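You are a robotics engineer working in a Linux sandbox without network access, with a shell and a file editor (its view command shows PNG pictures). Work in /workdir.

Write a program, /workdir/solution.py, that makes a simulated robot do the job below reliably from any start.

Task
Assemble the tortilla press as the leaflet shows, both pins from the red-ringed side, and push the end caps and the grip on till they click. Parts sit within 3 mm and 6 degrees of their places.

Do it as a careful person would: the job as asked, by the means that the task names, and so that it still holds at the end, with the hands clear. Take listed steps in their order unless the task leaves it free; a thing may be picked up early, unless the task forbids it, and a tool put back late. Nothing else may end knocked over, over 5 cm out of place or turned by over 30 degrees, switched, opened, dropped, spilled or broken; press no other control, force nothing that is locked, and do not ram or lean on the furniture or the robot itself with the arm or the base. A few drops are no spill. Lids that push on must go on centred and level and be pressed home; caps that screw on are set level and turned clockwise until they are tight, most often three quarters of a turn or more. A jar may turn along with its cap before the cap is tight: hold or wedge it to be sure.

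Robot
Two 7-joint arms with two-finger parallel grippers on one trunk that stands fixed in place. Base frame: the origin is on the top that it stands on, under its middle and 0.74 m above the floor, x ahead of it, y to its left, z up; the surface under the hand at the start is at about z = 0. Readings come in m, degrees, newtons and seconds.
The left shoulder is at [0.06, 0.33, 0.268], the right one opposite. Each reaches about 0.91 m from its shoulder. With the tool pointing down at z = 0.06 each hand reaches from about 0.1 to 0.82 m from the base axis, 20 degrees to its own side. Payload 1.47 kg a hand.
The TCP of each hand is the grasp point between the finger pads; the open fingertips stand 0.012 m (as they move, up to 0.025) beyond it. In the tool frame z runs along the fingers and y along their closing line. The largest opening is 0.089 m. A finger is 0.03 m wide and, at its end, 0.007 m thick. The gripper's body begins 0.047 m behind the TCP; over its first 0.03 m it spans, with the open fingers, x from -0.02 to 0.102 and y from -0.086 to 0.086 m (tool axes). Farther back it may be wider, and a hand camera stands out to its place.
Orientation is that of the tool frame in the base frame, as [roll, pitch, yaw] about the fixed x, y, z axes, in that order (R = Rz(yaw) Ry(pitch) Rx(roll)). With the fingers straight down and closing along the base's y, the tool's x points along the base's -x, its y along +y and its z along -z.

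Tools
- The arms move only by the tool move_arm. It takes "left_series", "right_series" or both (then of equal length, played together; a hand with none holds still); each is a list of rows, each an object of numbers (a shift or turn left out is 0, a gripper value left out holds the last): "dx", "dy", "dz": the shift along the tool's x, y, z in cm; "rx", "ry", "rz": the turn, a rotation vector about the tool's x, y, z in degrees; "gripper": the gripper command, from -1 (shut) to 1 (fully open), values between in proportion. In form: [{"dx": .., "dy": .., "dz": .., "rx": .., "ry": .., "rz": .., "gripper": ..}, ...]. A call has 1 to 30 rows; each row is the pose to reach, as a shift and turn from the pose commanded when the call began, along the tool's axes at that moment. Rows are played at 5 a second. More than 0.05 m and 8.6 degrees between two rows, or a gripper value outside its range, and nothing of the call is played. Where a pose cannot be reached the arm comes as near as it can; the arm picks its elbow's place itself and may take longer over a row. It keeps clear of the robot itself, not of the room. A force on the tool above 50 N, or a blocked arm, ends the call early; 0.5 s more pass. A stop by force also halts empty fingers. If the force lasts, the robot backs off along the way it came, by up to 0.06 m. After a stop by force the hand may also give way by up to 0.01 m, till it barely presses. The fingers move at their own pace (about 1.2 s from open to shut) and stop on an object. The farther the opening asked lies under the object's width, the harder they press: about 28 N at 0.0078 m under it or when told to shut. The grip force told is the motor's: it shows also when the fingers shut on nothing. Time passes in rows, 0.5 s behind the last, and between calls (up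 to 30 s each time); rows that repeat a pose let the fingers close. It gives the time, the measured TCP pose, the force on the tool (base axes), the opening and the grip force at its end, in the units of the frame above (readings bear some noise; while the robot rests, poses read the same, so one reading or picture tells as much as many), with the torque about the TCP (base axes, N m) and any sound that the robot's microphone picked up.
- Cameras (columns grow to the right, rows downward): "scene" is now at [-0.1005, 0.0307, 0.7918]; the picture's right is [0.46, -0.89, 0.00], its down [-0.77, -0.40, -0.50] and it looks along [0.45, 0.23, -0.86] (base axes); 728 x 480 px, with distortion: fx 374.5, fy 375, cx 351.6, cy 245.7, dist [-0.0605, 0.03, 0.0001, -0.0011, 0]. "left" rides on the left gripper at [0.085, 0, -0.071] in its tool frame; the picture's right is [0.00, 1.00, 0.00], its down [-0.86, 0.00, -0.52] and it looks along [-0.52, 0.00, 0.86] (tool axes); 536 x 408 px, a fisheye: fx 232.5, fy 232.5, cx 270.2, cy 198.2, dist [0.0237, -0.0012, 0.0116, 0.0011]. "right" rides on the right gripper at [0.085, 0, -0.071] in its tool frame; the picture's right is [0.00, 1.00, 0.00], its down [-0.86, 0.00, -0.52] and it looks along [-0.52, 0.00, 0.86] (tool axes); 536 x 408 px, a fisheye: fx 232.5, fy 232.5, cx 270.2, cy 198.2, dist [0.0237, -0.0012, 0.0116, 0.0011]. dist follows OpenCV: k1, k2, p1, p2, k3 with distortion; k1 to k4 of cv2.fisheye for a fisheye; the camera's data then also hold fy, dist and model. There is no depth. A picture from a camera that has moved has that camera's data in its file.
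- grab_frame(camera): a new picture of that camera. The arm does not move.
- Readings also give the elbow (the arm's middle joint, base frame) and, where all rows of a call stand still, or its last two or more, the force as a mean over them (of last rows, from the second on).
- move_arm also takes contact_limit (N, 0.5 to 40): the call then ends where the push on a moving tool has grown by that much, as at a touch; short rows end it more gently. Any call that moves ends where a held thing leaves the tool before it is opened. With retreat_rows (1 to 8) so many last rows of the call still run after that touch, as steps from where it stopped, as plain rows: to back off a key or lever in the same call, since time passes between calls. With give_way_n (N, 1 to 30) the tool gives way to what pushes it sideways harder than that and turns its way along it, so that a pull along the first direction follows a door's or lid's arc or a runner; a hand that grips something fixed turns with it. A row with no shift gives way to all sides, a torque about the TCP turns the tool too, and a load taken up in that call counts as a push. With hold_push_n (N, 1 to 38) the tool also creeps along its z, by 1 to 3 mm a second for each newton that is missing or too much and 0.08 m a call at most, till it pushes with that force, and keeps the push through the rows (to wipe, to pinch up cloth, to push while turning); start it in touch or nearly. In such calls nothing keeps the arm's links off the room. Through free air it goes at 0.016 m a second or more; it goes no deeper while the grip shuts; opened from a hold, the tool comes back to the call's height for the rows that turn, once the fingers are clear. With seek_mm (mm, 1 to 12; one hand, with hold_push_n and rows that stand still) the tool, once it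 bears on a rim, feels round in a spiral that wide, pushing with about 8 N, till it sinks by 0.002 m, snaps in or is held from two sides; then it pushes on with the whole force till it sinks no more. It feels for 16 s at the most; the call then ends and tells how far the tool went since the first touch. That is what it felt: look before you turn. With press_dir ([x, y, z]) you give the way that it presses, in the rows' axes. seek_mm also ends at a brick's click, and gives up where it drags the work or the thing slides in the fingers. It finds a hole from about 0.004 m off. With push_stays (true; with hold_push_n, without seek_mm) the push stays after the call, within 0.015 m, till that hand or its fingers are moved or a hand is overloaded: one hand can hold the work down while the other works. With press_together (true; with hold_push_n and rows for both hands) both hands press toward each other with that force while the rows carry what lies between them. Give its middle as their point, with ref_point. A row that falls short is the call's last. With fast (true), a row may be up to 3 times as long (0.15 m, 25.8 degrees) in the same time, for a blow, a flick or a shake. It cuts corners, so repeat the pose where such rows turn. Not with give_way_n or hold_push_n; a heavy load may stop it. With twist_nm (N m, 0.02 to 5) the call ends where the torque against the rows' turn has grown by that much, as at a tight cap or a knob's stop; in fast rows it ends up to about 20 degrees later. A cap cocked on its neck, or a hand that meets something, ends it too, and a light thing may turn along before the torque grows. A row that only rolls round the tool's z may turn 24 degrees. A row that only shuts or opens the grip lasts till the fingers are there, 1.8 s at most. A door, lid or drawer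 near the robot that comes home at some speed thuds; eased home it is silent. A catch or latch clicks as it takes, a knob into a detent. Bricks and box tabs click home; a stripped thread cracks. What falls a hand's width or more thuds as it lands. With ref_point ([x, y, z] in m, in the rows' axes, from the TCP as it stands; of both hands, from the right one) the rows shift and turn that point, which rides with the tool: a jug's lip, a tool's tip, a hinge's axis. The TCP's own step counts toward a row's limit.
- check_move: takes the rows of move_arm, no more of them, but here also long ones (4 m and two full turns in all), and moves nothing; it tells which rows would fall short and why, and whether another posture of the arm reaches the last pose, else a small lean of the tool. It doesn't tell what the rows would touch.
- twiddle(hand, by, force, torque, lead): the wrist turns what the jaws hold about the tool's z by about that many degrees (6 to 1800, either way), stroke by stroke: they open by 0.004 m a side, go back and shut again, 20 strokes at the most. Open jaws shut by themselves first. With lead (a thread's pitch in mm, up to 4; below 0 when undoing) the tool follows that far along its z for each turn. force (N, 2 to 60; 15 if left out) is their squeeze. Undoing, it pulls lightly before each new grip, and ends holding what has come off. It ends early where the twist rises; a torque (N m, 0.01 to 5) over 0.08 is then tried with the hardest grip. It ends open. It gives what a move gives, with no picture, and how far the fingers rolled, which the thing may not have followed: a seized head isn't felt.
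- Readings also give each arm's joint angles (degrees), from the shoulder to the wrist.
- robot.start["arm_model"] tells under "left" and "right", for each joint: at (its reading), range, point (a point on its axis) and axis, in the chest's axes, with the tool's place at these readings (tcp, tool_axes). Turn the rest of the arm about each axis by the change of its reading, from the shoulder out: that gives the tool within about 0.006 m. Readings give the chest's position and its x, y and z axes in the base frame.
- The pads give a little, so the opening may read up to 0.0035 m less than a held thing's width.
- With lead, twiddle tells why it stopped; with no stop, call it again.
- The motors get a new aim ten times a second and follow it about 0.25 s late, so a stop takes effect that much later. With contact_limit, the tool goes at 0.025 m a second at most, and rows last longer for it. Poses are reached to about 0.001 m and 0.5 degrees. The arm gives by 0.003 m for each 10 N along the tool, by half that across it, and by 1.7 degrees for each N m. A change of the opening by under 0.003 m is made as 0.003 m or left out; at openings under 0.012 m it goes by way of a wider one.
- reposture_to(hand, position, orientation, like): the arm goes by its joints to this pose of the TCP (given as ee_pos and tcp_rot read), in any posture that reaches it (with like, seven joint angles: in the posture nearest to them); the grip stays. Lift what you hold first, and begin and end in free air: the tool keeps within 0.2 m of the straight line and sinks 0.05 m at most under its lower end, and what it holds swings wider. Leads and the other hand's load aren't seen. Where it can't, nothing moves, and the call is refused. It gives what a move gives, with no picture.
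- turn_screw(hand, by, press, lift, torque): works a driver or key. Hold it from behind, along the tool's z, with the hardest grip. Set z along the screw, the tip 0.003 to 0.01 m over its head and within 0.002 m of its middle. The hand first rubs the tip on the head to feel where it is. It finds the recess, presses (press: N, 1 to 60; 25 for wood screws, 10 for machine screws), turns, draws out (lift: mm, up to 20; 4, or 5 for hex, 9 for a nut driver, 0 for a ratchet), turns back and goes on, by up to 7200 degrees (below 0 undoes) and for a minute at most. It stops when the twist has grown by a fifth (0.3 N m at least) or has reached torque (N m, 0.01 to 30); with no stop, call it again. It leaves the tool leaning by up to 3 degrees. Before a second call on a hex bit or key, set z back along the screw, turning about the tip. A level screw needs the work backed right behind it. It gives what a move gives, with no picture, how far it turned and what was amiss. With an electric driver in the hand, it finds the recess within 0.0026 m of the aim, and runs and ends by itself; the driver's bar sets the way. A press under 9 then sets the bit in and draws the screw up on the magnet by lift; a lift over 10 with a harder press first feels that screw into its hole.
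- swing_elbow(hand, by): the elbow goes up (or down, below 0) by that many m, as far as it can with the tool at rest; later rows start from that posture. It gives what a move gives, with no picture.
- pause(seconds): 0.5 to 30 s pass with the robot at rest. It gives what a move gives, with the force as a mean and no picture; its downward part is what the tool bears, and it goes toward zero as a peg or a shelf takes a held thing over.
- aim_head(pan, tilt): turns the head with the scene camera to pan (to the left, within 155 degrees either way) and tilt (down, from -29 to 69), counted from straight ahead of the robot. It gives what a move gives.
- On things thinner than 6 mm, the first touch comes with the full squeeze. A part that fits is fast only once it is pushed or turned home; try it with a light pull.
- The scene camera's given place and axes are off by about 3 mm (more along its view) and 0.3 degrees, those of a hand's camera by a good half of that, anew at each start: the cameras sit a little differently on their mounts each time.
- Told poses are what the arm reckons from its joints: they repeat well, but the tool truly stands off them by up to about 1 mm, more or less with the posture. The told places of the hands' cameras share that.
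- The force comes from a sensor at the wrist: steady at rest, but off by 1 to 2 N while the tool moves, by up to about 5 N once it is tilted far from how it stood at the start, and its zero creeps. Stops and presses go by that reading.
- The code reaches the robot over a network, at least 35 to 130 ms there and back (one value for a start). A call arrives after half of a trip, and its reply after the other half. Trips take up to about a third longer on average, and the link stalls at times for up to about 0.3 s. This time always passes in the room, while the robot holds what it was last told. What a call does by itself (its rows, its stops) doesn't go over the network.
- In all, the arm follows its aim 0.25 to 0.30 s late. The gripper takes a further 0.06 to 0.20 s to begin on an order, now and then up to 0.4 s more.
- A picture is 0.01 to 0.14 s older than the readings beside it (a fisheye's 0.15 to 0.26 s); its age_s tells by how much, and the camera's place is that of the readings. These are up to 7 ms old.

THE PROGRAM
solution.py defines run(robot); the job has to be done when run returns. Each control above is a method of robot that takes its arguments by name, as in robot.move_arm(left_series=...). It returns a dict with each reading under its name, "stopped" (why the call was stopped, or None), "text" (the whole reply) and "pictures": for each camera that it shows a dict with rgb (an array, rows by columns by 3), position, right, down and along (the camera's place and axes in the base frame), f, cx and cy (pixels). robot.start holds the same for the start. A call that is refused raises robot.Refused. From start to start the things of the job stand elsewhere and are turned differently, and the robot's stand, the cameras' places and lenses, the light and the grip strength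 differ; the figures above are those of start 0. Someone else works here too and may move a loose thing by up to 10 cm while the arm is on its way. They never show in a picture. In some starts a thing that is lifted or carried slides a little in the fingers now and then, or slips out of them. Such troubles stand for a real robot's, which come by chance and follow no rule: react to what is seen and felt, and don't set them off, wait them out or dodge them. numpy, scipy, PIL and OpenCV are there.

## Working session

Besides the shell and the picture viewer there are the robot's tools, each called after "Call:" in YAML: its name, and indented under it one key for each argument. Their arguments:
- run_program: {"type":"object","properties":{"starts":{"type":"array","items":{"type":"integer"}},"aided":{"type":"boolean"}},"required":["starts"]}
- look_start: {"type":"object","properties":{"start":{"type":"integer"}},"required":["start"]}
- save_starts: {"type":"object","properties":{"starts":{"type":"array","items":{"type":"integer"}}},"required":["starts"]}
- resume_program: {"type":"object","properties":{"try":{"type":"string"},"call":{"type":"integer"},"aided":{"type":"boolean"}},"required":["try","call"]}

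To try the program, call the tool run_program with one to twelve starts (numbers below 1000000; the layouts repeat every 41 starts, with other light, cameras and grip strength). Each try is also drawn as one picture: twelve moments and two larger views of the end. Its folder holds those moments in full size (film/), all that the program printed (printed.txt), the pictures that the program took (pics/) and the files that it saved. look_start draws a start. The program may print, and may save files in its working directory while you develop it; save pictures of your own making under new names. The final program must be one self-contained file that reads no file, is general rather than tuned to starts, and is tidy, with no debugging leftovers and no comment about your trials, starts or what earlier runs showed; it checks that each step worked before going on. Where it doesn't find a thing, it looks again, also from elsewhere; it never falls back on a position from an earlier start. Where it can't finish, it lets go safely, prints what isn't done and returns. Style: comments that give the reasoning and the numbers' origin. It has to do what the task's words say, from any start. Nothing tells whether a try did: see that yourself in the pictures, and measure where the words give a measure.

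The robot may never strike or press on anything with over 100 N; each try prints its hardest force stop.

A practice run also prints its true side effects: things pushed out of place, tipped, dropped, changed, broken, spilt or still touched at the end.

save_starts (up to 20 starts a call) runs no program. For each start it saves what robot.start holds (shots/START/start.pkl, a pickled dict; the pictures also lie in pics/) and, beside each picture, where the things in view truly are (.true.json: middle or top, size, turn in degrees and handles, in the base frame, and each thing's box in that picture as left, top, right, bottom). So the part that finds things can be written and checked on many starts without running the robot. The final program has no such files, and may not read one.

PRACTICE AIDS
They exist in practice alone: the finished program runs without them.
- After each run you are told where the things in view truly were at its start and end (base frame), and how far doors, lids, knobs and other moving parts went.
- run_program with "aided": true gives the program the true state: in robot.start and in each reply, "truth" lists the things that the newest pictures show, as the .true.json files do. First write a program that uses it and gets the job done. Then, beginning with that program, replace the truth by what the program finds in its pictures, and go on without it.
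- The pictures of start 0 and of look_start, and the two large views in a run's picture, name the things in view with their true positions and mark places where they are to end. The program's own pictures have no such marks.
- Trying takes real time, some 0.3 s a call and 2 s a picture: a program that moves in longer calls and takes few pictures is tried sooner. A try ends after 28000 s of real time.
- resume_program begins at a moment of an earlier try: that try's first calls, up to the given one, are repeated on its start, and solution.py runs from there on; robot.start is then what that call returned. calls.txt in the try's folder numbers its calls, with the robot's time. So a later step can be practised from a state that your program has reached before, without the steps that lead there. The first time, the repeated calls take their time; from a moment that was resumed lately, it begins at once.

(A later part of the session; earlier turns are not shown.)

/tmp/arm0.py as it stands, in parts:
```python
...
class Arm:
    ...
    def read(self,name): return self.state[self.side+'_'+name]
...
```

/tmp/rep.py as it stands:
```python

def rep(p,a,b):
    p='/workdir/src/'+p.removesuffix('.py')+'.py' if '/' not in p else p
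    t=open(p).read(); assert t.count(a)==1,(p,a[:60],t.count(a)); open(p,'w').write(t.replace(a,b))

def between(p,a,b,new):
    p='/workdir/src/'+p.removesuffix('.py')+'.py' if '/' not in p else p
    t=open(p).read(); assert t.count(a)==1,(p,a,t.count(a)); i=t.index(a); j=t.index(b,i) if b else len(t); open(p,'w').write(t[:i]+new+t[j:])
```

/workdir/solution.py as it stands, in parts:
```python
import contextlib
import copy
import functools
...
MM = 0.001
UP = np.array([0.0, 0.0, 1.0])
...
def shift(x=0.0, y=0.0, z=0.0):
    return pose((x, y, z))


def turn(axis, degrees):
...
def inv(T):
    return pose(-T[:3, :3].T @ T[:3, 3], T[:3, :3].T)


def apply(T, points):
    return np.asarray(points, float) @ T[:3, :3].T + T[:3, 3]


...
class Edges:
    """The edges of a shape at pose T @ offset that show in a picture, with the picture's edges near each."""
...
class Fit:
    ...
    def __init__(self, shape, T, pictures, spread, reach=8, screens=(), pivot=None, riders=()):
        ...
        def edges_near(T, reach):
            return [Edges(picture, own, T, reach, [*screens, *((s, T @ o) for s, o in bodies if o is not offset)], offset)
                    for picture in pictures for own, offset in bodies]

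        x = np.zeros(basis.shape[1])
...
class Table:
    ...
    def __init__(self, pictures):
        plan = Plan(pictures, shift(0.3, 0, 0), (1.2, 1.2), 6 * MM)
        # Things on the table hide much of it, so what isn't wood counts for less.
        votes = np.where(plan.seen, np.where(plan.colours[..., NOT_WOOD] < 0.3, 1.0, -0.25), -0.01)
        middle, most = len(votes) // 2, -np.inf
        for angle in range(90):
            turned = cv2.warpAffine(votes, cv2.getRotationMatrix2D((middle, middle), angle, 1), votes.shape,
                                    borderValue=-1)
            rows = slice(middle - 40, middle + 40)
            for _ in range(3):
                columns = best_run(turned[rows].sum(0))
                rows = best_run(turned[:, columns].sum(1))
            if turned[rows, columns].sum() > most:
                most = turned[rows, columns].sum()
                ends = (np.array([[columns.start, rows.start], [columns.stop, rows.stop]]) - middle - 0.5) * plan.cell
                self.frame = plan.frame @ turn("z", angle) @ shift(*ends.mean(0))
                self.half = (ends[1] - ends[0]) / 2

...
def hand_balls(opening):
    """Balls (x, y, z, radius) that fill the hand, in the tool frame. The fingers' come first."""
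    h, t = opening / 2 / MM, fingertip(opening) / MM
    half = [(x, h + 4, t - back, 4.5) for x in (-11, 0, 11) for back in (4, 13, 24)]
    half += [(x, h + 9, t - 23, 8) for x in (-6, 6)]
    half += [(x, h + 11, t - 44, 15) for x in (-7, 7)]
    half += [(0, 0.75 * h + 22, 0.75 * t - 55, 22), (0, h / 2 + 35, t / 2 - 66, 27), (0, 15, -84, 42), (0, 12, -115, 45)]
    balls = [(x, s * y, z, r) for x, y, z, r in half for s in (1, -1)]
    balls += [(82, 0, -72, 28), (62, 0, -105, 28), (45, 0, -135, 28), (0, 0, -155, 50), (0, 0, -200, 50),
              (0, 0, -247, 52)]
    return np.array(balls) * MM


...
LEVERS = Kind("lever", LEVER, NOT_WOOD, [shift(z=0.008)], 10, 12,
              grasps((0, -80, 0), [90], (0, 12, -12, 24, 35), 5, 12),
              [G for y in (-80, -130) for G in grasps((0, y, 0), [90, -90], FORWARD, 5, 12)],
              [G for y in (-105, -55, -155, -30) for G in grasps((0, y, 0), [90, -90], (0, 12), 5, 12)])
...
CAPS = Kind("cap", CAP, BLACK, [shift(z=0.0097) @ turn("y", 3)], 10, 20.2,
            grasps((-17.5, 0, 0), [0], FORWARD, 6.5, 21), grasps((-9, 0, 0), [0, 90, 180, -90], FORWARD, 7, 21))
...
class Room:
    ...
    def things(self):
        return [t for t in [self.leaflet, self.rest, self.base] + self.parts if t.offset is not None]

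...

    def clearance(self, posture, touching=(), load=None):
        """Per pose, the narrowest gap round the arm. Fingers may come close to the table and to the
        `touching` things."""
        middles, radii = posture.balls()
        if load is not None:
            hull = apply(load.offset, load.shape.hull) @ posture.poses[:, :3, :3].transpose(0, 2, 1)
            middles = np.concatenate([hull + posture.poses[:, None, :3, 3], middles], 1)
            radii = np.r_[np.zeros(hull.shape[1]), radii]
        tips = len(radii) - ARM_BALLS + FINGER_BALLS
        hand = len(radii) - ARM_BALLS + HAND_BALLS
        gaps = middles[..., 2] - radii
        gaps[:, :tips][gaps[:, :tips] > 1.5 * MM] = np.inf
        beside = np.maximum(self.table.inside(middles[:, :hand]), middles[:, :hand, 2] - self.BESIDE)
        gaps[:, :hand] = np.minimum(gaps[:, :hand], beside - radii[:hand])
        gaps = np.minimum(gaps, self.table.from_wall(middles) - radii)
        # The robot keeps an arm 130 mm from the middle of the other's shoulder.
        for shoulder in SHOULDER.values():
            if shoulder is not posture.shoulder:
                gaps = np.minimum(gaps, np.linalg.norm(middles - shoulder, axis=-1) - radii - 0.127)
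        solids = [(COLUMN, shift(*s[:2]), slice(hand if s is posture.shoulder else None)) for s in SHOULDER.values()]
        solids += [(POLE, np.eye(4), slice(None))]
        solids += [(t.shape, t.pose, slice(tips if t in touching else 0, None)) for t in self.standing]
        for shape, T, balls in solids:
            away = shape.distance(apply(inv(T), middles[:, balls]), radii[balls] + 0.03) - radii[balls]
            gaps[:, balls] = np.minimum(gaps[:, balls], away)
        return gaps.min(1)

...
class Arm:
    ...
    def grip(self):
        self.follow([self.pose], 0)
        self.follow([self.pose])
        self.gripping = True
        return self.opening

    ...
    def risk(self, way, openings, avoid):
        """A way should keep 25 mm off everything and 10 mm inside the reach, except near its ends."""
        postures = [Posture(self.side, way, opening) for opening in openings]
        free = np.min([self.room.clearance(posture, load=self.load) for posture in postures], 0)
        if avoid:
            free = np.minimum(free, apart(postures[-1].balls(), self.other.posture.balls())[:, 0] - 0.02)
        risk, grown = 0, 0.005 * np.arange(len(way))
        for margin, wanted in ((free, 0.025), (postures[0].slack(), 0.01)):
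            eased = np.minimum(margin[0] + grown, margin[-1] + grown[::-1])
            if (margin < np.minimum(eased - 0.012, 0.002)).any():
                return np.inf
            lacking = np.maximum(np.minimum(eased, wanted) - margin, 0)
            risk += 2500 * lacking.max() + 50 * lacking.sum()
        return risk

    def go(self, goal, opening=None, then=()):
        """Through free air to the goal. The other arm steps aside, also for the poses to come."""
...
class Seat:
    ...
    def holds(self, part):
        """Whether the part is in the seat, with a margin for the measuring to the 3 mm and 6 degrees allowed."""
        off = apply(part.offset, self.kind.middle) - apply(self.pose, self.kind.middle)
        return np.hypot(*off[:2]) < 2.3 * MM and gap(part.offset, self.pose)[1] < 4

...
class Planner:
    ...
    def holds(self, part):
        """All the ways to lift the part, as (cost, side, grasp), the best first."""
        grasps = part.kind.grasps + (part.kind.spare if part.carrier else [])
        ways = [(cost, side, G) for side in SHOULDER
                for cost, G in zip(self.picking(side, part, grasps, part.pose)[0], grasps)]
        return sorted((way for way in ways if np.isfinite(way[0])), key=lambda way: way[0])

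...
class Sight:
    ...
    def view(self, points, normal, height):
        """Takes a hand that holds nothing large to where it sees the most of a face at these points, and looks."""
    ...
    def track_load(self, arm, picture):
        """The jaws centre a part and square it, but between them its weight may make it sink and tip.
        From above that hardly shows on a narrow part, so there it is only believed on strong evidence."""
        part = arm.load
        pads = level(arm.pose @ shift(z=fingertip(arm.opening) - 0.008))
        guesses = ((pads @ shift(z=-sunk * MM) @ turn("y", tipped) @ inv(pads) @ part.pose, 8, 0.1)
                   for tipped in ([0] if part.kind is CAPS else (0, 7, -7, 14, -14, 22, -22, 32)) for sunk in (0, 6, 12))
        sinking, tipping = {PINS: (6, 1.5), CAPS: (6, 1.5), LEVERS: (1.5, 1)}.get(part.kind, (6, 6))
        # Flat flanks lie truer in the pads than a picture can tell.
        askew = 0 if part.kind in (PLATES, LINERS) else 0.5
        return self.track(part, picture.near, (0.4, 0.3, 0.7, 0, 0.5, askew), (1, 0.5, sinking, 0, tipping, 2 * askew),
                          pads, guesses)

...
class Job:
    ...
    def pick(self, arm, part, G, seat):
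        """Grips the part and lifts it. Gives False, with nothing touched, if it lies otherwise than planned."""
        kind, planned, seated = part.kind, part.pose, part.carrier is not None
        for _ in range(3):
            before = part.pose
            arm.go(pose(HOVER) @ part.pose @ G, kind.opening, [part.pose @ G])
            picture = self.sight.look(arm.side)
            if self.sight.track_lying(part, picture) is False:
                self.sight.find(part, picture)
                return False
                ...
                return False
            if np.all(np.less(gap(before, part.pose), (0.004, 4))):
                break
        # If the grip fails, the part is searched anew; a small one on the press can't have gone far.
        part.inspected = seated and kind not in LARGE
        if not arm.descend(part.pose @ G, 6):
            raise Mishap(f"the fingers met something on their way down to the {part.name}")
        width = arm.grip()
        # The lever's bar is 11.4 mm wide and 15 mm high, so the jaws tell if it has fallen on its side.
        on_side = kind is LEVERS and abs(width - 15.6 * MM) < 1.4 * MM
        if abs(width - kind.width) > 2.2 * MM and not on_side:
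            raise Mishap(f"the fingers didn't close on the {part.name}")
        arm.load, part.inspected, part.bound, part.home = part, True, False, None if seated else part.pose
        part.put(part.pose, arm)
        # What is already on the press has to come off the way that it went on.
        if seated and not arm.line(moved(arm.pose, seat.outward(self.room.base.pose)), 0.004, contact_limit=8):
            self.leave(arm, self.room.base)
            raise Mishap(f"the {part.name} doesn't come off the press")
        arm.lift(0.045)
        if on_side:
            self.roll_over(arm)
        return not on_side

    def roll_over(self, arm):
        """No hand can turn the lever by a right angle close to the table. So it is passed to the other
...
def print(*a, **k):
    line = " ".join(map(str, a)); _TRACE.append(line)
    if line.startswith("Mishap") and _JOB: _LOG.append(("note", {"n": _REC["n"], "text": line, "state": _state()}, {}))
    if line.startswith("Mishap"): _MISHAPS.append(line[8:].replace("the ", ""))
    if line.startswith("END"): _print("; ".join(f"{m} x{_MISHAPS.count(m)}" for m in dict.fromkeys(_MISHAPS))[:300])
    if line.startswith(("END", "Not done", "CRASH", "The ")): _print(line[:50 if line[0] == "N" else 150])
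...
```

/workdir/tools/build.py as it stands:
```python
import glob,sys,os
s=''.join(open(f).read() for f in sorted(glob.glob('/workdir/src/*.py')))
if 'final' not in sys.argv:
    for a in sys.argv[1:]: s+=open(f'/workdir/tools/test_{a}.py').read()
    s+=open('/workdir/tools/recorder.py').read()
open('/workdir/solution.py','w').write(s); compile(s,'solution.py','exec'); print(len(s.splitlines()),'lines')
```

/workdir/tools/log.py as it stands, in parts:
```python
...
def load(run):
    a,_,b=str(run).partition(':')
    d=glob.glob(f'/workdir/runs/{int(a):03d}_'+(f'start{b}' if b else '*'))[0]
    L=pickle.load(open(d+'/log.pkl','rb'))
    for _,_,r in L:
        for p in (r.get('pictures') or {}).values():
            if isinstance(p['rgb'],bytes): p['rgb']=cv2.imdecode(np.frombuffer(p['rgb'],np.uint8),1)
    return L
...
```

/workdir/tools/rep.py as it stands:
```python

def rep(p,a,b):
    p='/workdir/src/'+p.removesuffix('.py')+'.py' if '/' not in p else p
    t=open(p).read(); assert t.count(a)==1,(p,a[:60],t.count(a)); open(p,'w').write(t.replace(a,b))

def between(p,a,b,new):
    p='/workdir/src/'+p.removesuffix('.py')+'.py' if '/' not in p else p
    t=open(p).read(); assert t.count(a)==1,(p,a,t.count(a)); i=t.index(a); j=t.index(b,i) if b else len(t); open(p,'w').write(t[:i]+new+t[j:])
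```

```bash
cd /workdir && export OMP_NUM_THREADS=1 OPENBLAS_NUM_THREADS=1 && cat > /tmp/e.py <<'EOF'
exec(open('/workdir/tools/rep.py').read())
rep('k_job','''        # The lever's bar is 11.4 mm wide and 15 mm high, so the jaws tell if it has fallen on its side.
        on_side = kind is LEVERS and abs(width - 15.6 * MM) < 1.4 * MM
        if abs(width - kind.width) > 2.2 * MM and not on_side:
''','''        # The lever's bar is 11.4 mm wide and 15 mm high, so the jaws tell if it has fallen on its side.
        # On the press it may also lie on an edge; it settles on a face when it is laid on the table.
        rolled = kind is LEVERS and 14.2 * MM < width < (21 if seated else 17) * MM
        if abs(width - kind.width) > 2.2 * MM and not rolled:
''')
rep('k_job','''        if on_side:
            self.roll_over(arm)
        return not on_side
''','''        if rolled and not seated:
            self.roll_over(arm)
        return arm.load is part
''')
rep('k_job','''        """Grips the part and lifts it. Gives False, with nothing touched, if it lies otherwise than planned."""''',
'''        """Grips the part and lifts it. Gives False, with the hand empty, if it lies otherwise than planned."""''')
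rep('g_room','''    def clearance(self, posture, touching=(), load=None):
        """Per pose, the narrowest gap round the arm. Fingers may come close to the table and to the
        `touching` things."""
''','''    def clearance(self, posture, touching=(), load=None, aloft=None):
        """Per pose, the narrowest gap round the arm and its load. Fingers may come close to the table
        and to the `touching` things. `aloft` is what the other hand holds."""
''')
rep('g_room','''        solids += [(t.shape, t.pose, slice(tips if t in touching else 0, None)) for t in self.standing]
''','''        solids += [(t.shape, t.pose, slice(tips if t in touching else 0, None)) for t in self.standing + [aloft] if t]
''')
rep('h_arm','''self.room.clearance(posture, load=self.load) for''','''self.room.clearance(posture, (), self.load, self.other.load) for''')
rep('d_camera','''            return [Edges(picture, own, T, reach, [*screens, *((s, T @ o) for s, o in bodies if o is not offset)], offset)
                    for picture in pictures for own, offset in bodies]
''','''            return [Edges(picture, own, T, reach, [*screens, *((s, T @ o) for s, o in bodies if o is not at)], at)
                    for picture in pictures for own, at in bodies]
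''')
rep('f_body','''    half += [(0, 0.75 * h + 22, 0.75 * t - 55, 22), (0, h / 2 + 35, t / 2 - 66, 27), (0, 15, -84, 42), (0, 12, -115, 45)]
''','''    half += [(0, 0.75 * h + 22, 0.75 * t - 55, 22), (0, h / 2 + 35, t / 2 - 66, 27)]
    half += [(0, 15, -84, 42), (0, 12, -115, 45)]
''')
rep('j_sight','''        guesses = ((pads @ shift(z=-sunk * MM) @ turn("y", tipped) @ inv(pads) @ part.pose, 8, 0.1)
                   for tipped in ([0] if part.kind is CAPS else (0, 7, -7, 14, -14, 22, -22, 32)) for sunk in (0, 6, 12))
''','''        tips = [0] if part.kind is CAPS else (0, 7, -7, 14, -14, 22, -22, 32)
        guesses = ((pads @ shift(z=-sunk * MM) @ turn("y", tipped) @ inv(pads) @ part.pose, 8, 0.1)
                   for tipped in tips for sunk in (0, 6, 12))
''')
rep('j_sight','''        for _ in range(3):
            picture = self.view(apply(part.pose, part.shape.hull), UP, 0.06 + 0.4 * np.ptp(part.shape.hull, axis=0).max())
''','''        height = 0.06 + 0.4 * np.ptp(part.shape.hull, axis=0).max()
        for _ in range(3):
            picture = self.view(apply(part.pose, part.shape.hull), UP, height)
''')
rep('a_geom','''import contextlib
''','''"""Assembles the tortilla press in the leaflet's order: liner, plate, its pin and cap, lever, its pin and cap, grip.

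The things are found by their colours against the wooden table, and measured by fitting models of their edges
to the pictures. Each part is measured before it is gripped, in the fingers together with the press before it
goes in, and once more when it is let go. Caps and the grip count as on when they have clicked.
A step that goes wrong raises a Mishap and is tried again from what is then seen.
"""

import contextlib
''')
EOF
python3 /tmp/e.py; awk 'length>120{print FILENAME": "FNR": "length}' src/*.py; python3 tools/build.py final; python3 - <<'EOF'
import ast,re,collections
src=open('/workdir/solution.py').read(); t=ast.parse(src)
names=collections.Counter(re.findall(r'[A-Za-z_]\w*',src))
for n in ast.walk(t):
    if isinstance(n,(ast.FunctionDef,ast.ClassDef)) and names[n.name]<2: print('unused def',n.name)
    if isinstance(n,ast.Name) and isinstance(n.ctx,ast.Store) and names[n.id]<2: print('unused name',n.id,n.lineno)
    if isinstance(n,ast.Attribute) and isinstance(n.ctx,ast.Store) and names[n.attr]<2: print('unused attr',n.attr,n.lineno)
    if isinstance(n,ast.FunctionDef):
        used={x.id for x in ast.walk(n) if isinstance(x,ast.Name) and isinstance(x.ctx,ast.Load)}
        st={x.id for x in ast.walk(n) if isinstance(x,ast.Name) and isinstance(x.ctx,ast.Store)}|{a.arg for a in n.args.args}
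        for v in st-used-{'_','self'}: print('unused local',v,'in',n.name)
EOF
python3 tools/build.py
```

```text
2225 lines
unused def run
2346 lines
```

Call:
run_program:
  starts: [90,91,92,93,94,95,96,97,98,99,100,101]
  aided: true

```text
start 90: the program ran to its end; ended at 421 s after 268 calls; force stops 0; side effects: none; picture: runs/031_start90/film.png
truly, at the start (base frame, m): tortilla press base middle [0.404, -0.164, 0.036], turned -94.0 degrees; press liner middle [0.325, -0.366, 0.011], turned 177.0 degrees; pressing plate middle [0.431, 0.057, 0.013], turned -79.0 degrees; press lever middle [0.306, 0.213, 0.008], turned -97.0 degrees; press pin middle [0.465, -0.552, 0.02], turned 8.0 degrees; press pin middle [0.523, -0.544, 0.02], turned -172.0 degrees; lever grip middle [0.398, 0.275, 0.011], turned -67.0 degrees; end cap middle [0.185, -0.436, 0.01], turned -72.0 degrees; end cap middle [0.38, -0.568, 0.01], turned -110.0 degrees; stove front left knob middle [0.186, -0.885, 0.117], turned to 180.0 degrees (shut 180.0, open 0.0); leaflet middle [0.67, -0.129, 0.133], turned -88.0 degrees; pin rest middle [0.493, -0.541, 0.011], turned -82.0 degrees
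truly, at the end (base frame, m): tortilla press base middle [0.408, -0.164, 0.036], turned -94.0 degrees; press liner middle [0.407, -0.179, 0.035], turned -94.0 degrees; pressing plate middle [0.388, -0.162, 0.041], turned -94.0 degrees; press lever middle [0.409, -0.164, 0.062], turned -94.0 degrees; press pin middle [0.293, -0.157, 0.038], turned -4.0 degrees; press pin middle [0.522, -0.174, 0.061], turned 176.0 degrees; lever grip middle [0.311, -0.157, 0.062], turned -94.0 degrees; end cap middle [0.525, -0.14, 0.061], turned -3.0 degrees; end cap middle [0.295, -0.123, 0.038], turned 176.0 degrees; leaflet middle [0.67, -0.129, 0.133], turned -88.0 degrees; pin rest middle [0.493, -0.541, 0.011], turned -82.0 degrees
truly, parts that move: stove front left knob turns from 180 (shut) to 0 (open) degrees: 180 at the start, 180 to 180 on the way, 180 at the end

END calls=268 t=421.2 cpu=41

start 91: the program ran to its end; ended at 511 s after 290 calls; force stops 0; side effects: none; picture: runs/031_start91/film.png
truly, at the start (base frame, m): tortilla press base middle [0.278, -0.253, 0.036], turned -84.0 degrees; press liner middle [0.324, -0.471, 0.011], turned -180.0 degrees; pressing plate middle [0.189, -0.036, 0.013], turned -90.0 degrees; press lever middle [0.275, 0.12, 0.008], turned -93.0 degrees; press pin middle [0.399, -0.649, 0.02], turned 22.0 degrees; press pin middle [0.453, -0.627, 0.02], turned -158.0 degrees; lever grip middle [0.251, 0.183, 0.011], turned -59.0 degrees; end cap middle [0.173, -0.602, 0.01], turned -69.0 degrees; end cap middle [0.238, -0.659, 0.01], turned -103.0 degrees; stove front left knob middle [0.086, -0.985, 0.117], turned to 180.0 degrees (shut 180.0, open 0.0); leaflet middle [0.549, -0.241, 0.133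], turned -94.0 degrees
truly, at the end (base frame, m): tortilla press base middle [0.318, -0.098, 0.036], turned -96.0 degrees; press liner middle [0.316, -0.115, 0.035], turned -95.0 degrees; pressing plate middle [0.298, -0.096, 0.041], turned -96.0 degrees; press lever middle [0.319, -0.099, 0.062], turned -96.0 degrees; press pin middle [0.204, -0.089, 0.038], turned -6.0 degrees; press pin middle [0.432, -0.111, 0.062], turned 177.0 degrees; lever grip middle [0.22, -0.089, 0.062], turned -96.0 degrees; end cap middle [0.435, -0.078, 0.062], turned -178.0 degrees; end cap middle [0.207, -0.055, 0.038], turned 174.0 degrees; leaflet middle [0.549, -0.241, 0.133], turned -94.0 degrees
truly, parts that move: stove front left knob turns from 180 (shut) to 0 (open) degrees: 180 at the start, 180 to 180 on the way, 180 at the end

END calls=290 t=510.5 cpu=58

start 92: the program ran to its end; ended at 617 s after 385 calls; force stops 0; side effects: none; picture: runs/031_start92/film.png
truly, at the start (base frame, m): tortilla press base middle [0.315, 0.247, 0.036], turned -89.0 degrees; press liner middle [0.327, 0.042, 0.011], turned 179.0 degrees; pressing plate middle [0.257, 0.474, 0.013], turned -91.0 degrees; press lever middle [0.332, 0.608, 0.008], turned -83.0 degrees; press pin middle [0.414, -0.124, 0.02], turned 1.0 degrees; press pin middle [0.472, -0.123, 0.02], turned -179.0 degrees; lever grip middle [0.366, 0.694, 0.011], turned -111.0 degrees; end cap middle [0.136, 0.06, 0.01], turned -108.0 degrees; end cap middle [0.285, -0.187, 0.01], turned -124.0 degrees; pin rest middle [0.443, -0.117, 0.011], turned -89.0 degrees; leaflet middle [0.573, 0.249, 0.133], turned -92.0 degrees
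truly, at the end (base frame, m): tortilla press base middle [0.273, 0.181, 0.036], turned -50.0 degrees; press liner middle [0.284, 0.168, 0.035], turned -50.0 degrees; pressing plate middle [0.259, 0.167, 0.041], turned -50.0 degrees; press lever middle [0.274, 0.182, 0.062], turned -50.0 degrees; press pin middle [0.187, 0.105, 0.038], turned 40.0 degrees; press pin middle [0.362, 0.254, 0.062], turned -140.0 degrees; lever grip middle [0.199, 0.117, 0.062], turned -50.0 degrees; end cap middle [0.34, 0.28, 0.062], turned -140.0 degrees; end cap middle [0.165, 0.131, 0.038], turned 41.0 degrees; pin rest middle [0.443, -0.117, 0.011], turned -89.0 degrees; leaflet middle [0.573, 0.249, 0.133], turned -92.0 degrees
truly, parts that move: stove front left knob turns from 180 (shut) to 0 (open) degrees: 180 at the start, 180 to 180 on the way, 180 at the end
pin didn't go through x1
END calls=385 t=616.4 cpu=71

start 93: the program ran to its end; ended at 507 s after 305 calls; force stops 0; side effects: none; picture: runs/031_start93/film.png
truly, at the start (base frame, m): tortilla press base middle [0.285, 0.25, 0.036], turned -90.0 degrees; press liner middle [0.303, 0.054, 0.011], turned 174.0 degrees; pressing plate middle [0.323, 0.455, 0.013], turned 89.0 degrees; press lever middle [0.222, 0.586, 0.008], turned -84.0 degrees; press pin middle [0.388, -0.133, 0.02], turned -3.0 degrees; press pin middle [0.447, -0.136, 0.02], turned 177.0 degrees; lever grip middle [0.197, 0.661, 0.011], turned -95.0 degrees; end cap middle [0.21, -0.09, 0.01], turned -64.0 degrees; end cap middle [0.114, -0.063, 0.01], turned -69.0 degrees; leaflet middle [0.556, 0.321, 0.133], turned -94.0 degrees; pin rest middle [0.418, -0.128, 0.011], turned -93.0 degrees
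truly, at the end (base frame, m): tortilla press base middle [0.287, 0.137, 0.036], turned -79.0 degrees; press liner middle [0.29, 0.121, 0.035], turned -78.0 degrees; pressing plate middle [0.267, 0.132, 0.041], turned -79.0 degrees; press lever middle [0.288, 0.137, 0.062], turned -79.0 degrees; press pin middle [0.4, 0.158, 0.062], turned 11.0 degrees; press pin middle [0.175, 0.112, 0.039], turned -168.0 degrees; lever grip middle [0.191, 0.117, 0.062], turned -79.0 degrees; end cap middle [0.393, 0.191, 0.062], turned -164.0 degrees; end cap middle [0.168, 0.145, 0.039], turned 12.0 degrees; leaflet middle [0.556, 0.321, 0.133], turned -94.0 degrees; pin rest middle [0.418, -0.128, 0.011], turned -92.0 degrees
truly, parts that move: stove front left knob turns from 180 (shut) to 0 (open) degrees: 180 at the start, 180 to 180 on the way, 180 at the end
plate doesn't come off press x1
END calls=305 t=506.6 cpu=52

start 94: the program ran to its end; ended at 491 s after 291 calls; force stops 0; side effects: none; picture: runs/031_start94/film.png
truly, at the start (base frame, m): tortilla press base middle [0.31, -0.214, 0.036], turned -91.0 degrees; press liner middle [0.326, -0.413, 0.011], turned -178.0 degrees; pressing plate middle [0.208, 0.007, 0.013], turned 180.0 degrees; press lever middle [0.448, 0.115, 0.008], turned -104.0 degrees; press pin middle [0.329, -0.596, 0.02], turned -25.0 degrees; press pin middle [0.383, -0.62, 0.02], turned 156.0 degrees; lever grip middle [0.215, 0.174, 0.011], turned -87.0 degrees; end cap middle [0.131, -0.414, 0.01], turned -81.0 degrees; end cap middle [0.245, -0.538, 0.01], turned -75.0 degrees; stove front left knob middle [0.136, -0.935, 0.117], turned to 180.0 degrees (shut 180.0, open 0.0); leaflet middle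 [0.561, -0.291, 0.133], turned -93.0 degrees
truly, at the end (base frame, m): tortilla press base middle [0.317, -0.177, 0.036], turned -105.0 degrees; press liner middle [0.312, -0.194, 0.035], turned -104.0 degrees; pressing plate middle [0.297, -0.172, 0.041], turned -105.0 degrees; press lever middle [0.318, -0.177, 0.062], turned -105.0 degrees; press pin middle [0.428, -0.208, 0.061], turned -15.0 degrees; press pin middle [0.205, -0.149, 0.039], turned 165.0 degrees; lever grip middle [0.223, -0.151, 0.062], turned -105.0 degrees; end cap middle [0.437, -0.176, 0.061], turned 165.0 degrees; end cap middle [0.214, -0.116, 0.039], turned 164.0 degrees; pin rest middle [0.358, -0.601, 0.011], turned -115.0 degrees; leaflet middle [0.561, -0.291, 0.133], turned -93.0 degrees
truly, parts that move: stove front left knob turns from 180 (shut) to 0 (open) degrees: 180 at the start, 180 to 180 on the way, 180 at the end
lever slipped out of fingers x1
END calls=291 t=491.0 cpu=64

start 95: the program ran to its end; ended at 559 s after 346 calls; force stops 0; side effects: none; picture: runs/031_start95/film.png
truly, at the start (base frame, m): tortilla press base middle [0.265, 0.237, 0.036], turned -88.0 degrees; press liner middle [0.289, 0.04, 0.011], turned -180.0 degrees; pressing plate middle [0.269, 0.479, 0.013], turned -92.0 degrees; press lever middle [0.16, 0.608, 0.008], turned -93.0 degrees; press pin middle [0.35, -0.151, 0.02], turned 18.0 degrees; press pin middle [0.406, -0.133, 0.02], turned -162.0 degrees; lever grip middle [0.355, 0.61, 0.011], turned -98.0 degrees; end cap middle [0.196, -0.089, 0.01], turned -69.0 degrees; end cap middle [0.088, -0.088, 0.01], turned -123.0 degrees; leaflet middle [0.549, 0.261, 0.133], turned -93.0 degrees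; pin rest middle [0.376, -0.136, 0.011], turned -72.0 degrees
truly, at the end (base frame, m): tortilla press base middle [0.268, 0.164, 0.036], turned -61.0 degrees; press liner middle [0.275, 0.151, 0.035], turned -60.0 degrees; pressing plate middle [0.25, 0.155, 0.041], turned -61.0 degrees; press lever middle [0.269, 0.164, 0.062], turned -61.0 degrees; press pin middle [0.168, 0.108, 0.039], turned 29.0 degrees; press pin middle [0.369, 0.219, 0.062], turned -149.0 degrees; lever grip middle [0.182, 0.116, 0.062], turned -61.0 degrees; end cap middle [0.352, 0.248, 0.062], turned -142.0 degrees; end cap middle [0.151, 0.137, 0.039], turned 29.0 degrees; pin rest middle [0.376, -0.136, 0.011], turned -72.0 degrees; leaflet middle [0.549, 0.261, 0.133], turned -93.0 degrees
truly, parts that move: stove front left knob turns from 180 (shut) to 0 (open) degrees: 180 at the start, 180 to 180 on the way, 180 at the end

END calls=346 t=559.2 cpu=58

start 96: the program ran to its end; ended at 477 s after 273 calls; force stops 0; side effects: none; picture: runs/031_start96/film.png
truly, at the start (base frame, m): tortilla press base middle [0.315, -0.271, 0.036], turned -90.0 degrees; press liner middle [0.386, -0.465, 0.011], turned 178.0 degrees; pressing plate middle [0.211, -0.06, 0.013], turned -76.0 degrees; press lever middle [0.385, 0.106, 0.008], turned -97.0 degrees; press pin middle [0.437, -0.648, 0.02], turned 11.0 degrees; press pin middle [0.494, -0.636, 0.02], turned -169.0 degrees; lever grip middle [0.491, 0.168, 0.011], turned -105.0 degrees; end cap middle [0.189, -0.508, 0.01], turned -62.0 degrees; end cap middle [0.329, -0.595, 0.01], turned -125.0 degrees; leaflet middle [0.641, -0.259, 0.133], turned -100.0 degrees; stove front left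 knob middle [0.186, -0.985, 0.117], turned to 180.0 degrees (shut 180.0, open 0.0); pin rest middle [0.464, -0.636, 0.011], turned -79.0 degrees
truly, at the end (base frame, m): tortilla press base middle [0.347, -0.142, 0.036], turned -73.0 degrees; press liner middle [0.351, -0.158, 0.035], turned -73.0 degrees; pressing plate middle [0.328, -0.148, 0.041], turned -73.0 degrees; press lever middle [0.348, -0.141, 0.062], turned -73.0 degrees; press pin middle [0.237, -0.176, 0.038], turned 17.0 degrees; press pin middle [0.457, -0.11, 0.061], turned -163.0 degrees; lever grip middle [0.253, -0.17, 0.062], turned -73.0 degrees; end cap middle [0.447, -0.078, 0.061], turned 17.0 degrees; end cap middle [0.227, -0.143, 0.038], turned -163.0 degrees; leaflet middle [0.641, -0.259, 0.133], turned -100.0 degrees; pin rest middle [0.464, -0.635, 0.011], turned -79.0 degrees
truly, parts that move: stove front left knob turns from 180 (shut) to 0 (open) degrees: 180 at the start, 180 to 180 on the way, 180 at the end

END calls=273 t=476.9 cpu=70

start 97: the program ran to its end; ended at 412 s after 253 calls; force stops 0; side effects: none; picture: runs/031_start97/film.png
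truly, at the start (base frame, m): tortilla press base middle [0.391, -0.154, 0.036], turned -82.0 degrees; press liner middle [0.389, -0.36, 0.011], turned -180.0 degrees; pressing plate middle [0.439, 0.071, 0.013], turned 0.0 degrees; press lever middle [0.407, 0.217, 0.008], turned -94.0 degrees; press pin middle [0.5, -0.523, 0.02], turned -5.0 degrees; press pin middle [0.559, -0.528, 0.02], turned 175.0 degrees; lever grip middle [0.357, 0.298, 0.011], turned -65.0 degrees; end cap middle [0.259, -0.376, 0.01], turned -96.0 degrees; end cap middle [0.217, -0.52, 0.01], turned -95.0 degrees; leaflet middle [0.661, -0.228, 0.133], turned -86.0 degrees; pin rest middle [0.53, -0.519, 0.011], turned -95.0 degrees
truly, at the end (base frame, m): tortilla press base middle [0.396, -0.153, 0.036], turned -82.0 degrees; press liner middle [0.397, -0.169, 0.035], turned -82.0 degrees; pressing plate middle [0.375, -0.156, 0.041], turned -82.0 degrees; press lever middle [0.398, -0.153, 0.062], turned -83.0 degrees; press pin middle [0.282, -0.17, 0.039], turned 8.0 degrees; press pin middle [0.51, -0.139, 0.062], turned -171.0 degrees; lever grip middle [0.3, -0.166, 0.062], turned -83.0 degrees; end cap middle [0.506, -0.105, 0.062], turned -166.0 degrees; end cap middle [0.277, -0.136, 0.039], turned -172.0 degrees; leaflet middle [0.661, -0.228, 0.133], turned -86.0 degrees

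END calls=253 t=412.3 cpu=41

start 98: the program ran to its end; ended at 504 s after 304 calls; force stops 0; side effects: none; picture: runs/031_start98/film.png
truly, at the start (base frame, m): tortilla press base middle [0.385, 0.039, 0.036], turned 88.0 degrees; press liner middle [0.433, -0.161, 0.011], turned -180.0 degrees; pressing plate middle [0.368, 0.243, 0.013], turned -87.0 degrees; press lever middle [0.345, 0.405, 0.008], turned -92.0 degrees; press pin middle [0.437, -0.339, 0.02], turned -24.0 degrees; press pin middle [0.491, -0.363, 0.02], turned 156.0 degrees; lever grip middle [0.491, 0.496, 0.011], turned -66.0 degrees; end cap middle [0.205, -0.235, 0.01], turned -71.0 degrees; end cap middle [0.254, -0.232, 0.01], turned -105.0 degrees; leaflet middle [0.662, -0.048, 0.133], turned -94.0 degrees; pin rest middle [0.467, -0.345, 0.011], turned -114.0 degrees
truly, at the end (base frame, m): tortilla press base middle [0.384, 0.039, 0.036], turned 88.0 degrees; press liner middle [0.384, 0.055, 0.035], turned 88.0 degrees; pressing plate middle [0.404, 0.038, 0.041], turned 88.0 degrees; press lever middle [0.382, 0.039, 0.062], turned 88.0 degrees; press pin middle [0.499, 0.037, 0.038], turned 178.0 degrees; press pin middle [0.269, 0.044, 0.062], turned -1.0 degrees; lever grip middle [0.481, 0.035, 0.062], turned 88.0 degrees; end cap middle [0.268, 0.01, 0.062], turned 5.0 degrees; end cap middle [0.498, 0.003, 0.038], turned -2.0 degrees; leaflet middle [0.662, -0.048, 0.133], turned -94.0 degrees; pin rest middle [0.467, -0.345, 0.011], turned -114.0 degrees
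truly, parts that move: stove front left knob turns from 180 (shut) to 0 (open) degrees: 180 at the start, 180 to 180 on the way, 180 at the end

END calls=304 t=503.9 cpu=48

start 99: the program ran to its end; ended at 469 s after 287 calls; force stops 0; side effects: none; picture: runs/031_start99/film.png
truly, at the start (base frame, m): tortilla press base middle [0.354, -0.136, 0.036], turned -43.0 degrees; press liner middle [0.479, -0.301, 0.011], turned -124.0 degrees; pressing plate middle [0.207, 0.014, 0.013], turned 138.0 degrees; press lever middle [0.153, 0.142, 0.008], turned -40.0 degrees; press pin middle [0.683, -0.379, 0.02], turned 27.0 degrees; press pin middle [0.735, -0.352, 0.02], turned -153.0 degrees; lever grip middle [0.039, 0.141, 0.011], turned -31.0 degrees; end cap middle [0.529, -0.456, 0.01], turned -27.0 degrees; end cap middle [0.599, -0.494, 0.01], turned -41.0 degrees; leaflet middle [0.602, 0.034, 0.133], turned -48.0 degrees; pin rest middle [0.706, -0.359, 0.011], turned -63.0 degrees
truly, at the end (base frame, m): tortilla press base middle [0.356, -0.135, 0.036], turned -43.0 degrees; press liner middle [0.367, -0.146, 0.035], turned -43.0 degrees; pressing plate middle [0.342, -0.149, 0.041], turned -44.0 degrees; press lever middle [0.357, -0.134, 0.062], turned -43.0 degrees; press pin middle [0.278, -0.22, 0.038], turned 47.0 degrees; press pin middle [0.436, -0.052, 0.061], turned -133.0 degrees; lever grip middle [0.289, -0.206, 0.062], turned -43.0 degrees; end cap middle [0.411, -0.029, 0.061], turned -133.0 degrees; end cap middle [0.254, -0.197, 0.038], turned -133.0 degrees; leaflet middle [0.602, 0.034, 0.133], turned -48.0 degrees; pin rest middle [0.706, -0.359, 0.011], turned -63.0 degrees

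END calls=287 t=468.6 cpu=43

start 100: the program ran to its end; ended at 589 s after 348 calls; force stops 0; side effects: none; picture: runs/031_start100/film.png
truly, at the start (base frame, m): tortilla press base middle [0.305, 0.262, 0.036], turned -103.0 degrees; press liner middle [0.293, 0.036, 0.011], turned 180.0 degrees; pressing plate middle [0.356, 0.485, 0.013], turned 88.0 degrees; press lever middle [0.333, 0.609, 0.008], turned -89.0 degrees; press pin middle [0.391, -0.106, 0.02], turned 11.0 degrees; press pin middle [0.449, -0.095, 0.02], turned -169.0 degrees; lever grip middle [0.293, 0.679, 0.011], turned -98.0 degrees; end cap middle [0.096, -0.079, 0.01], turned -98.0 degrees; end cap middle [0.214, -0.141, 0.01], turned -87.0 degrees; pin rest middle [0.419, -0.095, 0.011], turned -79.0 degrees; leaflet middle [0.584, 0.25, 0.133], turned -90.0 degrees
truly, at the end (base frame, m): tortilla press base middle [0.311, 0.144, 0.036], turned -75.0 degrees; press liner middle [0.314, 0.129, 0.035], turned -75.0 degrees; pressing plate middle [0.29, 0.138, 0.041], turned -75.0 degrees; press lever middle [0.312, 0.145, 0.062], turned -75.0 degrees; press pin middle [0.422, 0.172, 0.061], turned 15.0 degrees; press pin middle [0.2, 0.113, 0.039], turned -165.0 degrees; lever grip middle [0.216, 0.119, 0.062], turned -75.0 degrees; end cap middle [0.191, 0.145, 0.039], turned -163.0 degrees; end cap middle [0.413, 0.205, 0.061], turned -165.0 degrees; leaflet middle [0.584, 0.25, 0.133], turned -90.0 degrees; pin rest middle [0.42, -0.095, 0.011], turned -80.0 degrees
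truly, parts that move: stove front left knob turns from 180 (shut) to 0 (open) degrees: 180 at the start, 180 to 180 on the way, 180 at the end
liner slipped out of fingers x1
END calls=348 t=589.0 cpu=58

start 101: the program ran to its end; ended at 557 s after 306 calls; force stops 0; side effects: none; picture: runs/031_start101/film.png
truly, at the start (base frame, m): tortilla press base middle [0.311, 0.24, 0.036], turned -85.0 degrees; press liner middle [0.289, 0.04, 0.011], turned -180.0 degrees; pressing plate middle [0.272, 0.46, 0.013], turned 77.0 degrees; press lever middle [0.372, 0.598, 0.008], turned -95.0 degrees; press pin middle [0.429, -0.106, 0.02], turned -31.0 degrees; press pin middle [0.48, -0.137, 0.02], turned 149.0 degrees; lever grip middle [0.394, 0.673, 0.011], turned -112.0 degrees; end cap middle [0.151, -0.099, 0.01], turned -69.0 degrees; end cap middle [0.135, -0.017, 0.01], turned -109.0 degrees; pin rest middle [0.458, -0.116, 0.011], turned -121.0 degrees; leaflet middle [0.573, 0.287, 0.133], turned -89.0 degrees
truly, at the end (base frame, m): tortilla press base middle [0.276, 0.201, 0.036], turned -55.0 degrees; press liner middle [0.286, 0.188, 0.035], turned -55.0 degrees; pressing plate middle [0.26, 0.19, 0.041], turned -55.0 degrees; press lever middle [0.277, 0.202, 0.062], turned -55.0 degrees; press pin middle [0.371, 0.266, 0.062], turned 34.0 degrees; press pin middle [0.183, 0.134, 0.038], turned -145.0 degrees; lever grip middle [0.196, 0.145, 0.062], turned -55.0 degrees; end cap middle [0.352, 0.294, 0.062], turned -131.0 degrees; end cap middle [0.164, 0.162, 0.038], turned 36.0 degrees; leaflet middle [0.573, 0.287, 0.133], turned -89.0 degrees; pin rest middle [0.458, -0.116, 0.011], turned -121.0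 degrees
truly, parts that move: stove front left knob turns from 180 (shut) to 0 (open) degrees: 180 at the start, 180 to 180 on the way, 180 at the end

END calls=306 t=556.9 cpu=78
```

```bash
cd /workdir && export OMP_NUM_THREADS=1 OPENBLAS_NUM_THREADS=1; python3 tools/score.py 31; grep -c Done runs/031_*/trace.txt | tr '\n' ' '; echo; grep -B48 -A14 "pin didn't go" runs/031_start92/trace.txt | grep -v "track base" | cut -c1-150; echo ======; grep -B24 -A14 "doesn't come off" runs/031_start93/trace.txt | cut -c1-150
```

```text
031_100 liner(-1.2 -1.0 0|0) plate(0.4 -1.8 0|0) lever(-0.7 -0.8 0|0) grip(-0.4 -1.2 0|0) pin 1 pin 0 cap 0 cap -0 
031_101 liner(-0.1 0.7 0|0) plate(-0.2 0.6 0|0) lever(-0.2 -0.6 0|0) grip(-0.0 -0.7 0|0) pin 0 pin 1 cap -0 cap 0 
031_90 liner(-1.5 0.0 0|0) plate(-0.6 -0.1 0|0) lever(-0.1 -1.0 0|0) grip(-0.2 -0.3 0|0) pin 0 pin 1 cap 0 cap -1 
031_91 liner(0.6 -0.2 0|1) plate(0.1 -0.1 0|0) lever(0.9 -0.9 0|0) grip(1.3 -1.4 0|0) pin 2 pin 0 cap 0 cap 1 
031_92 liner(0.5 0.1 0|0) plate(1.7 0.3 0|0) lever(-0.1 -0.6 0|0) grip(1.5 -0.8 0|0) pin 2 pin 0 cap -0 cap 1 
031_93 liner(-0.2 -0.1 0|1) plate(1.1 -0.6 0|0) lever(0.2 -1.0 0|0) grip(1.3 -1.1 0|0) pin -0 pin 2 cap -0 cap 2 
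031_94 liner(1.2 -0.4 0|1) plate(0.3 -0.6 0|0) lever(-0.3 -1.0 0|0) grip(-0.8 -0.5 0|0) pin 0 pin 1 cap 0 cap 0 
031_95 liner(-1.7 -0.2 0|1) plate(-0.9 -0.1 0|0) lever(0.5 -1.1 0|0) grip(0.3 -1.5 0|0) pin -1 pin -0 cap -0 cap -1 
031_96 liner(-0.0 -0.9 0|0) plate(0.2 0.1 0|0) lever(-0.7 -0.8 0|0) grip(-0.7 -1.1 0|0) pin -1 pin 1 cap 1 cap -2 
031_97 liner(-0.5 -1.2 0|0) plate(0.0 -1.2 0|0) lever(0.3 -0.0 0|-1) grip(-0.5 0.1 0|-1) pin -0 pin 1 cap 0 cap -1 
031_98 liner(-0.5 0.6 0|0) plate(-0.3 -0.0 0|0) lever(-0.1 -0.0 0|0) grip(-0.6 -0.1 0|0) pin 1 pin -0 cap -1 cap 1 
031_99 liner(-1.0 -0.5 0|0) plate(-0.7 0.2 0|-1) lever(0.0 -0.6 0|0) grip(-0.6 -0.6 0|0) pin -0 pin 1 cap 0 cap 0 
runs/031_start100/trace.txt:1 runs/031_start101/trace.txt:1 runs/031_start90/trace.txt:1 runs/031_start91/trace.txt:1 runs/031_start92/trace.txt:1 runs/031_start93/trace.txt:1 runs/031_start94/trace.txt:1 runs/031_start95/trace.txt:1 runs/031_start96/trace.txt:1 runs/031_start97/trace.txt:1 runs/031_start98/trace.txt:1 runs/031_start99/trace.txt:1 
#196 t=333.1 present left
   #201 track pin held True 0.65/0.65/0.76 n=46 d=(0.2 -0.0 -2.7 | -0.0 -0.1 0.1)
   #202 t=343.4 l lim=5 F=[-0.2, 0.6, -0.1] w=0.0191 
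   #203 track pin held True 0.73/0.73/0.76/0.77/0.42 n=41 d=(0.0 -0.0 -0.0 | 0.0 -0.0 0.0)
   #204 t=345.4 l lim=5 F=[-0.3, 0.2, -0.2] w=0.0191 
   #205 t=346.9 l lim=5 F=[-0.1, 0.4, 0.1] w=0.0191 TOUCH
   short by 58.3
   #206 t=348.4 l lim=10 F=[-0.4, 0.3, 0.0] w=0.0191 
   #207 track pin held True 0.72/0.72/0.78 n=47 d=(0.8 0.0 -0.6 | 0.0 0.1 0.0)
   #208 t=349.9 l lim=5 F=[-0.2, 0.2, 0.0] w=0.0191 
   #209 track pin held True 0.79/0.79/0.79 n=47 d=(0.1 0.0 -0.1 | 0.0 -0.0 -0.0)
   #210 t=351.5 l lim=5 F=[0.0, 0.0, 0.1] w=0.0191 
   #211 t=353.1 l lim=5 F=[-0.1, 0.2, 0.1] w=0.0191 TOUCH
   short by 59.6
   #212 t=354.5 l lim=10 F=[-0.5, 0.0, 0.0] w=0.0191 
   #213 track pin held True 0.77/0.77/0.79 n=47 d=(0.1 -0.0 -0.0 | -0.0 -0.0 0.0)
   #214 t=356.3 l lim=5 F=[-0.3, 0.1, -0.1] w=0.0191 
   #215 track pin held True 0.78/0.77/0.76 n=47 d=(0.0 0.0 -0.1 | -0.0 -0.0 -0.0)
   #216 t=357.9 l lim=5 F=[-0.2, 0.4, 0.0] w=0.0191 
   #217 t=359.4 l lim=5 F=[-0.3, 0.2, -0.1] w=0.0191 TOUCH
   short by 59.2
   #218 t=360.8 l lim=10 F=[-0.3, 0.0, 0.0] w=0.0191 
   #219 track pin held True 0.77/0.77/0.78 n=47 d=(0.1 -0.0 -0.1 | 0.0 -0.0 0.0)
   #220 t=362.6 l lim=5 F=[-0.3, 0.3, -0.1] w=0.0191 
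   #221 track pin held True 0.77/0.77/0.78 n=46 d=(0.0 0.0 -0.0 | 0.0 -0.0 -0.0)
   #222 t=364.1 l lim=5 F=[-0.2, 0.2, 0.0] w=0.0191 
   #223 t=365.6 l lim=5 F=[-0.5, 0.2, 0.0] w=0.0191 TOUCH
   short by 59.7
   #224 t=367.0 l lim=10 F=[-0.1, 0.4, 0.1] w=0.0191 
   #225 track pin held True 0.79/0.79/0.79 n=46 d=(0.0 0.0 -0.1 | -0.0 -0.0 0.0)
   #226 t=368.6 l lim=5 F=[-0.2, 0.3, 0.0] w=0.0191 
   #227 track pin held True 0.75/0.75/0.77/0.77/0.54 n=40 d=(0.1 0.0 -0.0 | 0.0 -0.0 -0.0)
   #228 t=370.8 l lim=5 F=[-0.1, 0.3, -0.1] w=0.0191 
   #229 t=374.0 l lim=5 F=[0.7, 1.5, -0.4] w=0.0191 TOUCH
   short by 26.6
   #230 t=375.4 l lim=7 F=[0.6, 2.7, -0.5] w=0.0191 TOUCH
   short by 22.4
   #231 t=378.6 l lim=10 F=[-0.2, 0.2, 0.1] w=0.0191 
Mishap: the pin didn't go through
#231 t=378.6 recover 
   seated lever True (-0.5 1.1 -0.0 | 0.0 0.0 0.2)
#232 t=380.0 present left
   #234 track pin held True 0.80/0.80/0.80 n=46 d=(0.0 0.0 0.0 | 0.0 0.0 -0.1)
   #235 t=384.2 l lim=5 F=[-0.3, 0.0, 0.2] w=0.0191 
   #236 track pin held True 0.79/0.79/0.80 n=46 d=(0.0 0.0 -0.1 | -0.0 -0.0 0.0)
   #237 t=385.8 l lim=5 F=[-0.2, 0.1, 0.1] w=0.0191 
   #238 t=387.2 l lim=5 F=[-0.4, -0.1, 0.1] w=0.0191 TOUCH
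   short by 60.3
   #239 t=388.4 l lim=10 F=[-0.4, 0.1, -0.1] w=0.0191 
   #240 track pin held True 0.80/0.80/0.80 n=46 d=(0.0 -0.0 -0.0 | -0.0 -0.0 0.0)
======
#61 t=106.0 inspect grip
   #63 search grip(234.2 658.4 11.0 | 0.0 0.0 -5.2)
   hole 0.73254895
#65 t=112.0 inspect pin
   #69 search pin(445.2 -157.6 19.5 | 0.0 0.0 -92.5)
#69 t=118.0 inspect pin
   #71 search pin(387.0 -154.7 19.5 | 0.0 0.0 -93.7)
#71 t=120.9 inspect cap
   #74 search cap(110.7 -55.4 9.7 | 0.0 3.0 110.8)
   hole 0.013254166
   hole 0.74607825
#83 t=141.2 inspect cap
   #85 search cap(213.7 -99.4 9.7 | 0.0 3.0 -63.9)
   hole 0.72536147
   #93 track base True 0.80/0.80/0.81 n=126 d=(-0.2 -0.7 -0.1 | 0.0 0.0 0.1)
   #94 t=164.9 r lim=6 F=[-0.1, 0.1, 0.1] w=0.062 
   #104 track base True 0.82/0.85/0.85/0.55/0.33 n=216 d=(-1.3 -0.9 0.1 | 0.0 0.0 -0.4)
   #104 track plate True 0.56/0.71/0.71 n=336 d=(-2.1 -4.0 0.0 | 0.0 0.0 0.1)
   seated plate False (-2.1 -3.3 0.0 | 0.0 0.0 0.0)
#104 t=189.1 recover 
#105 t=192.3 pick plate left lean 0 at (277.9 135.5 28.1 | 0.0 0.0 -76.5)
   #113 track plate True 0.75/0.75/0.75 n=343 d=(0.6 -0.4 0.0 | 0.0 0.0 -0.2)
   #114 t=209.2 l lim=6 F=[0.4, -0.2, 1.1] w=0.03 
   #117 t=212.7 l lim=8 F=[0.3, -0.3, -2.9] w=0.016 TOUCH
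Mishap: the plate doesn't come off the press
#119 t=215.3 recover 
   seated plate False (-3.5 -3.3 0.5 | 0.0 -0.1 -0.0)
#120 t=216.4 recover 
#120 t=216.4 pick plate left lean 0 at (277.6 136.8 28.6 | 0.0 -0.1 -76.5)
   #122 track plate True 0.74/0.74/0.74 n=343 d=(0.5 0.2 -0.0 | -0.0 -0.0 -0.0)
   #123 t=220.9 l lim=6 F=[0.1, 0.1, 0.4] w=0.0296 
   #126 t=225.4 l lim=8 F=[0.1, 0.0, -4.7] w=0.016 
#127 t=226.8 present left
   #129 track plate held True 0.82/0.82/0.82 n=305 d=(-0.1 0.7 -1.0 | -0.0 -0.0 0.0)
   #129 track base True 0.74/0.94/0.94 n=84 d=(-2.0 -0.4 -0.0 | 0.0 0.0 -0.9)
   #130 t=230.4 l lim=5 F=[0.4, 0.0, -4.3] w=0.016 
   #131 track plate held True 0.84/0.84/0.84 n=305 d=(-0.0 0.0 -0.1 | 0.1 0.0 -0.0)
   #131 track base True 0.87/0.87/0.87 n=144 d=(0.2 0.1 -0.1 | 0.0 0.0 -0.1)
   #132 t=232.0 l lim=5 F=[0.1, 0.0, -4.5] w=0.016 
```

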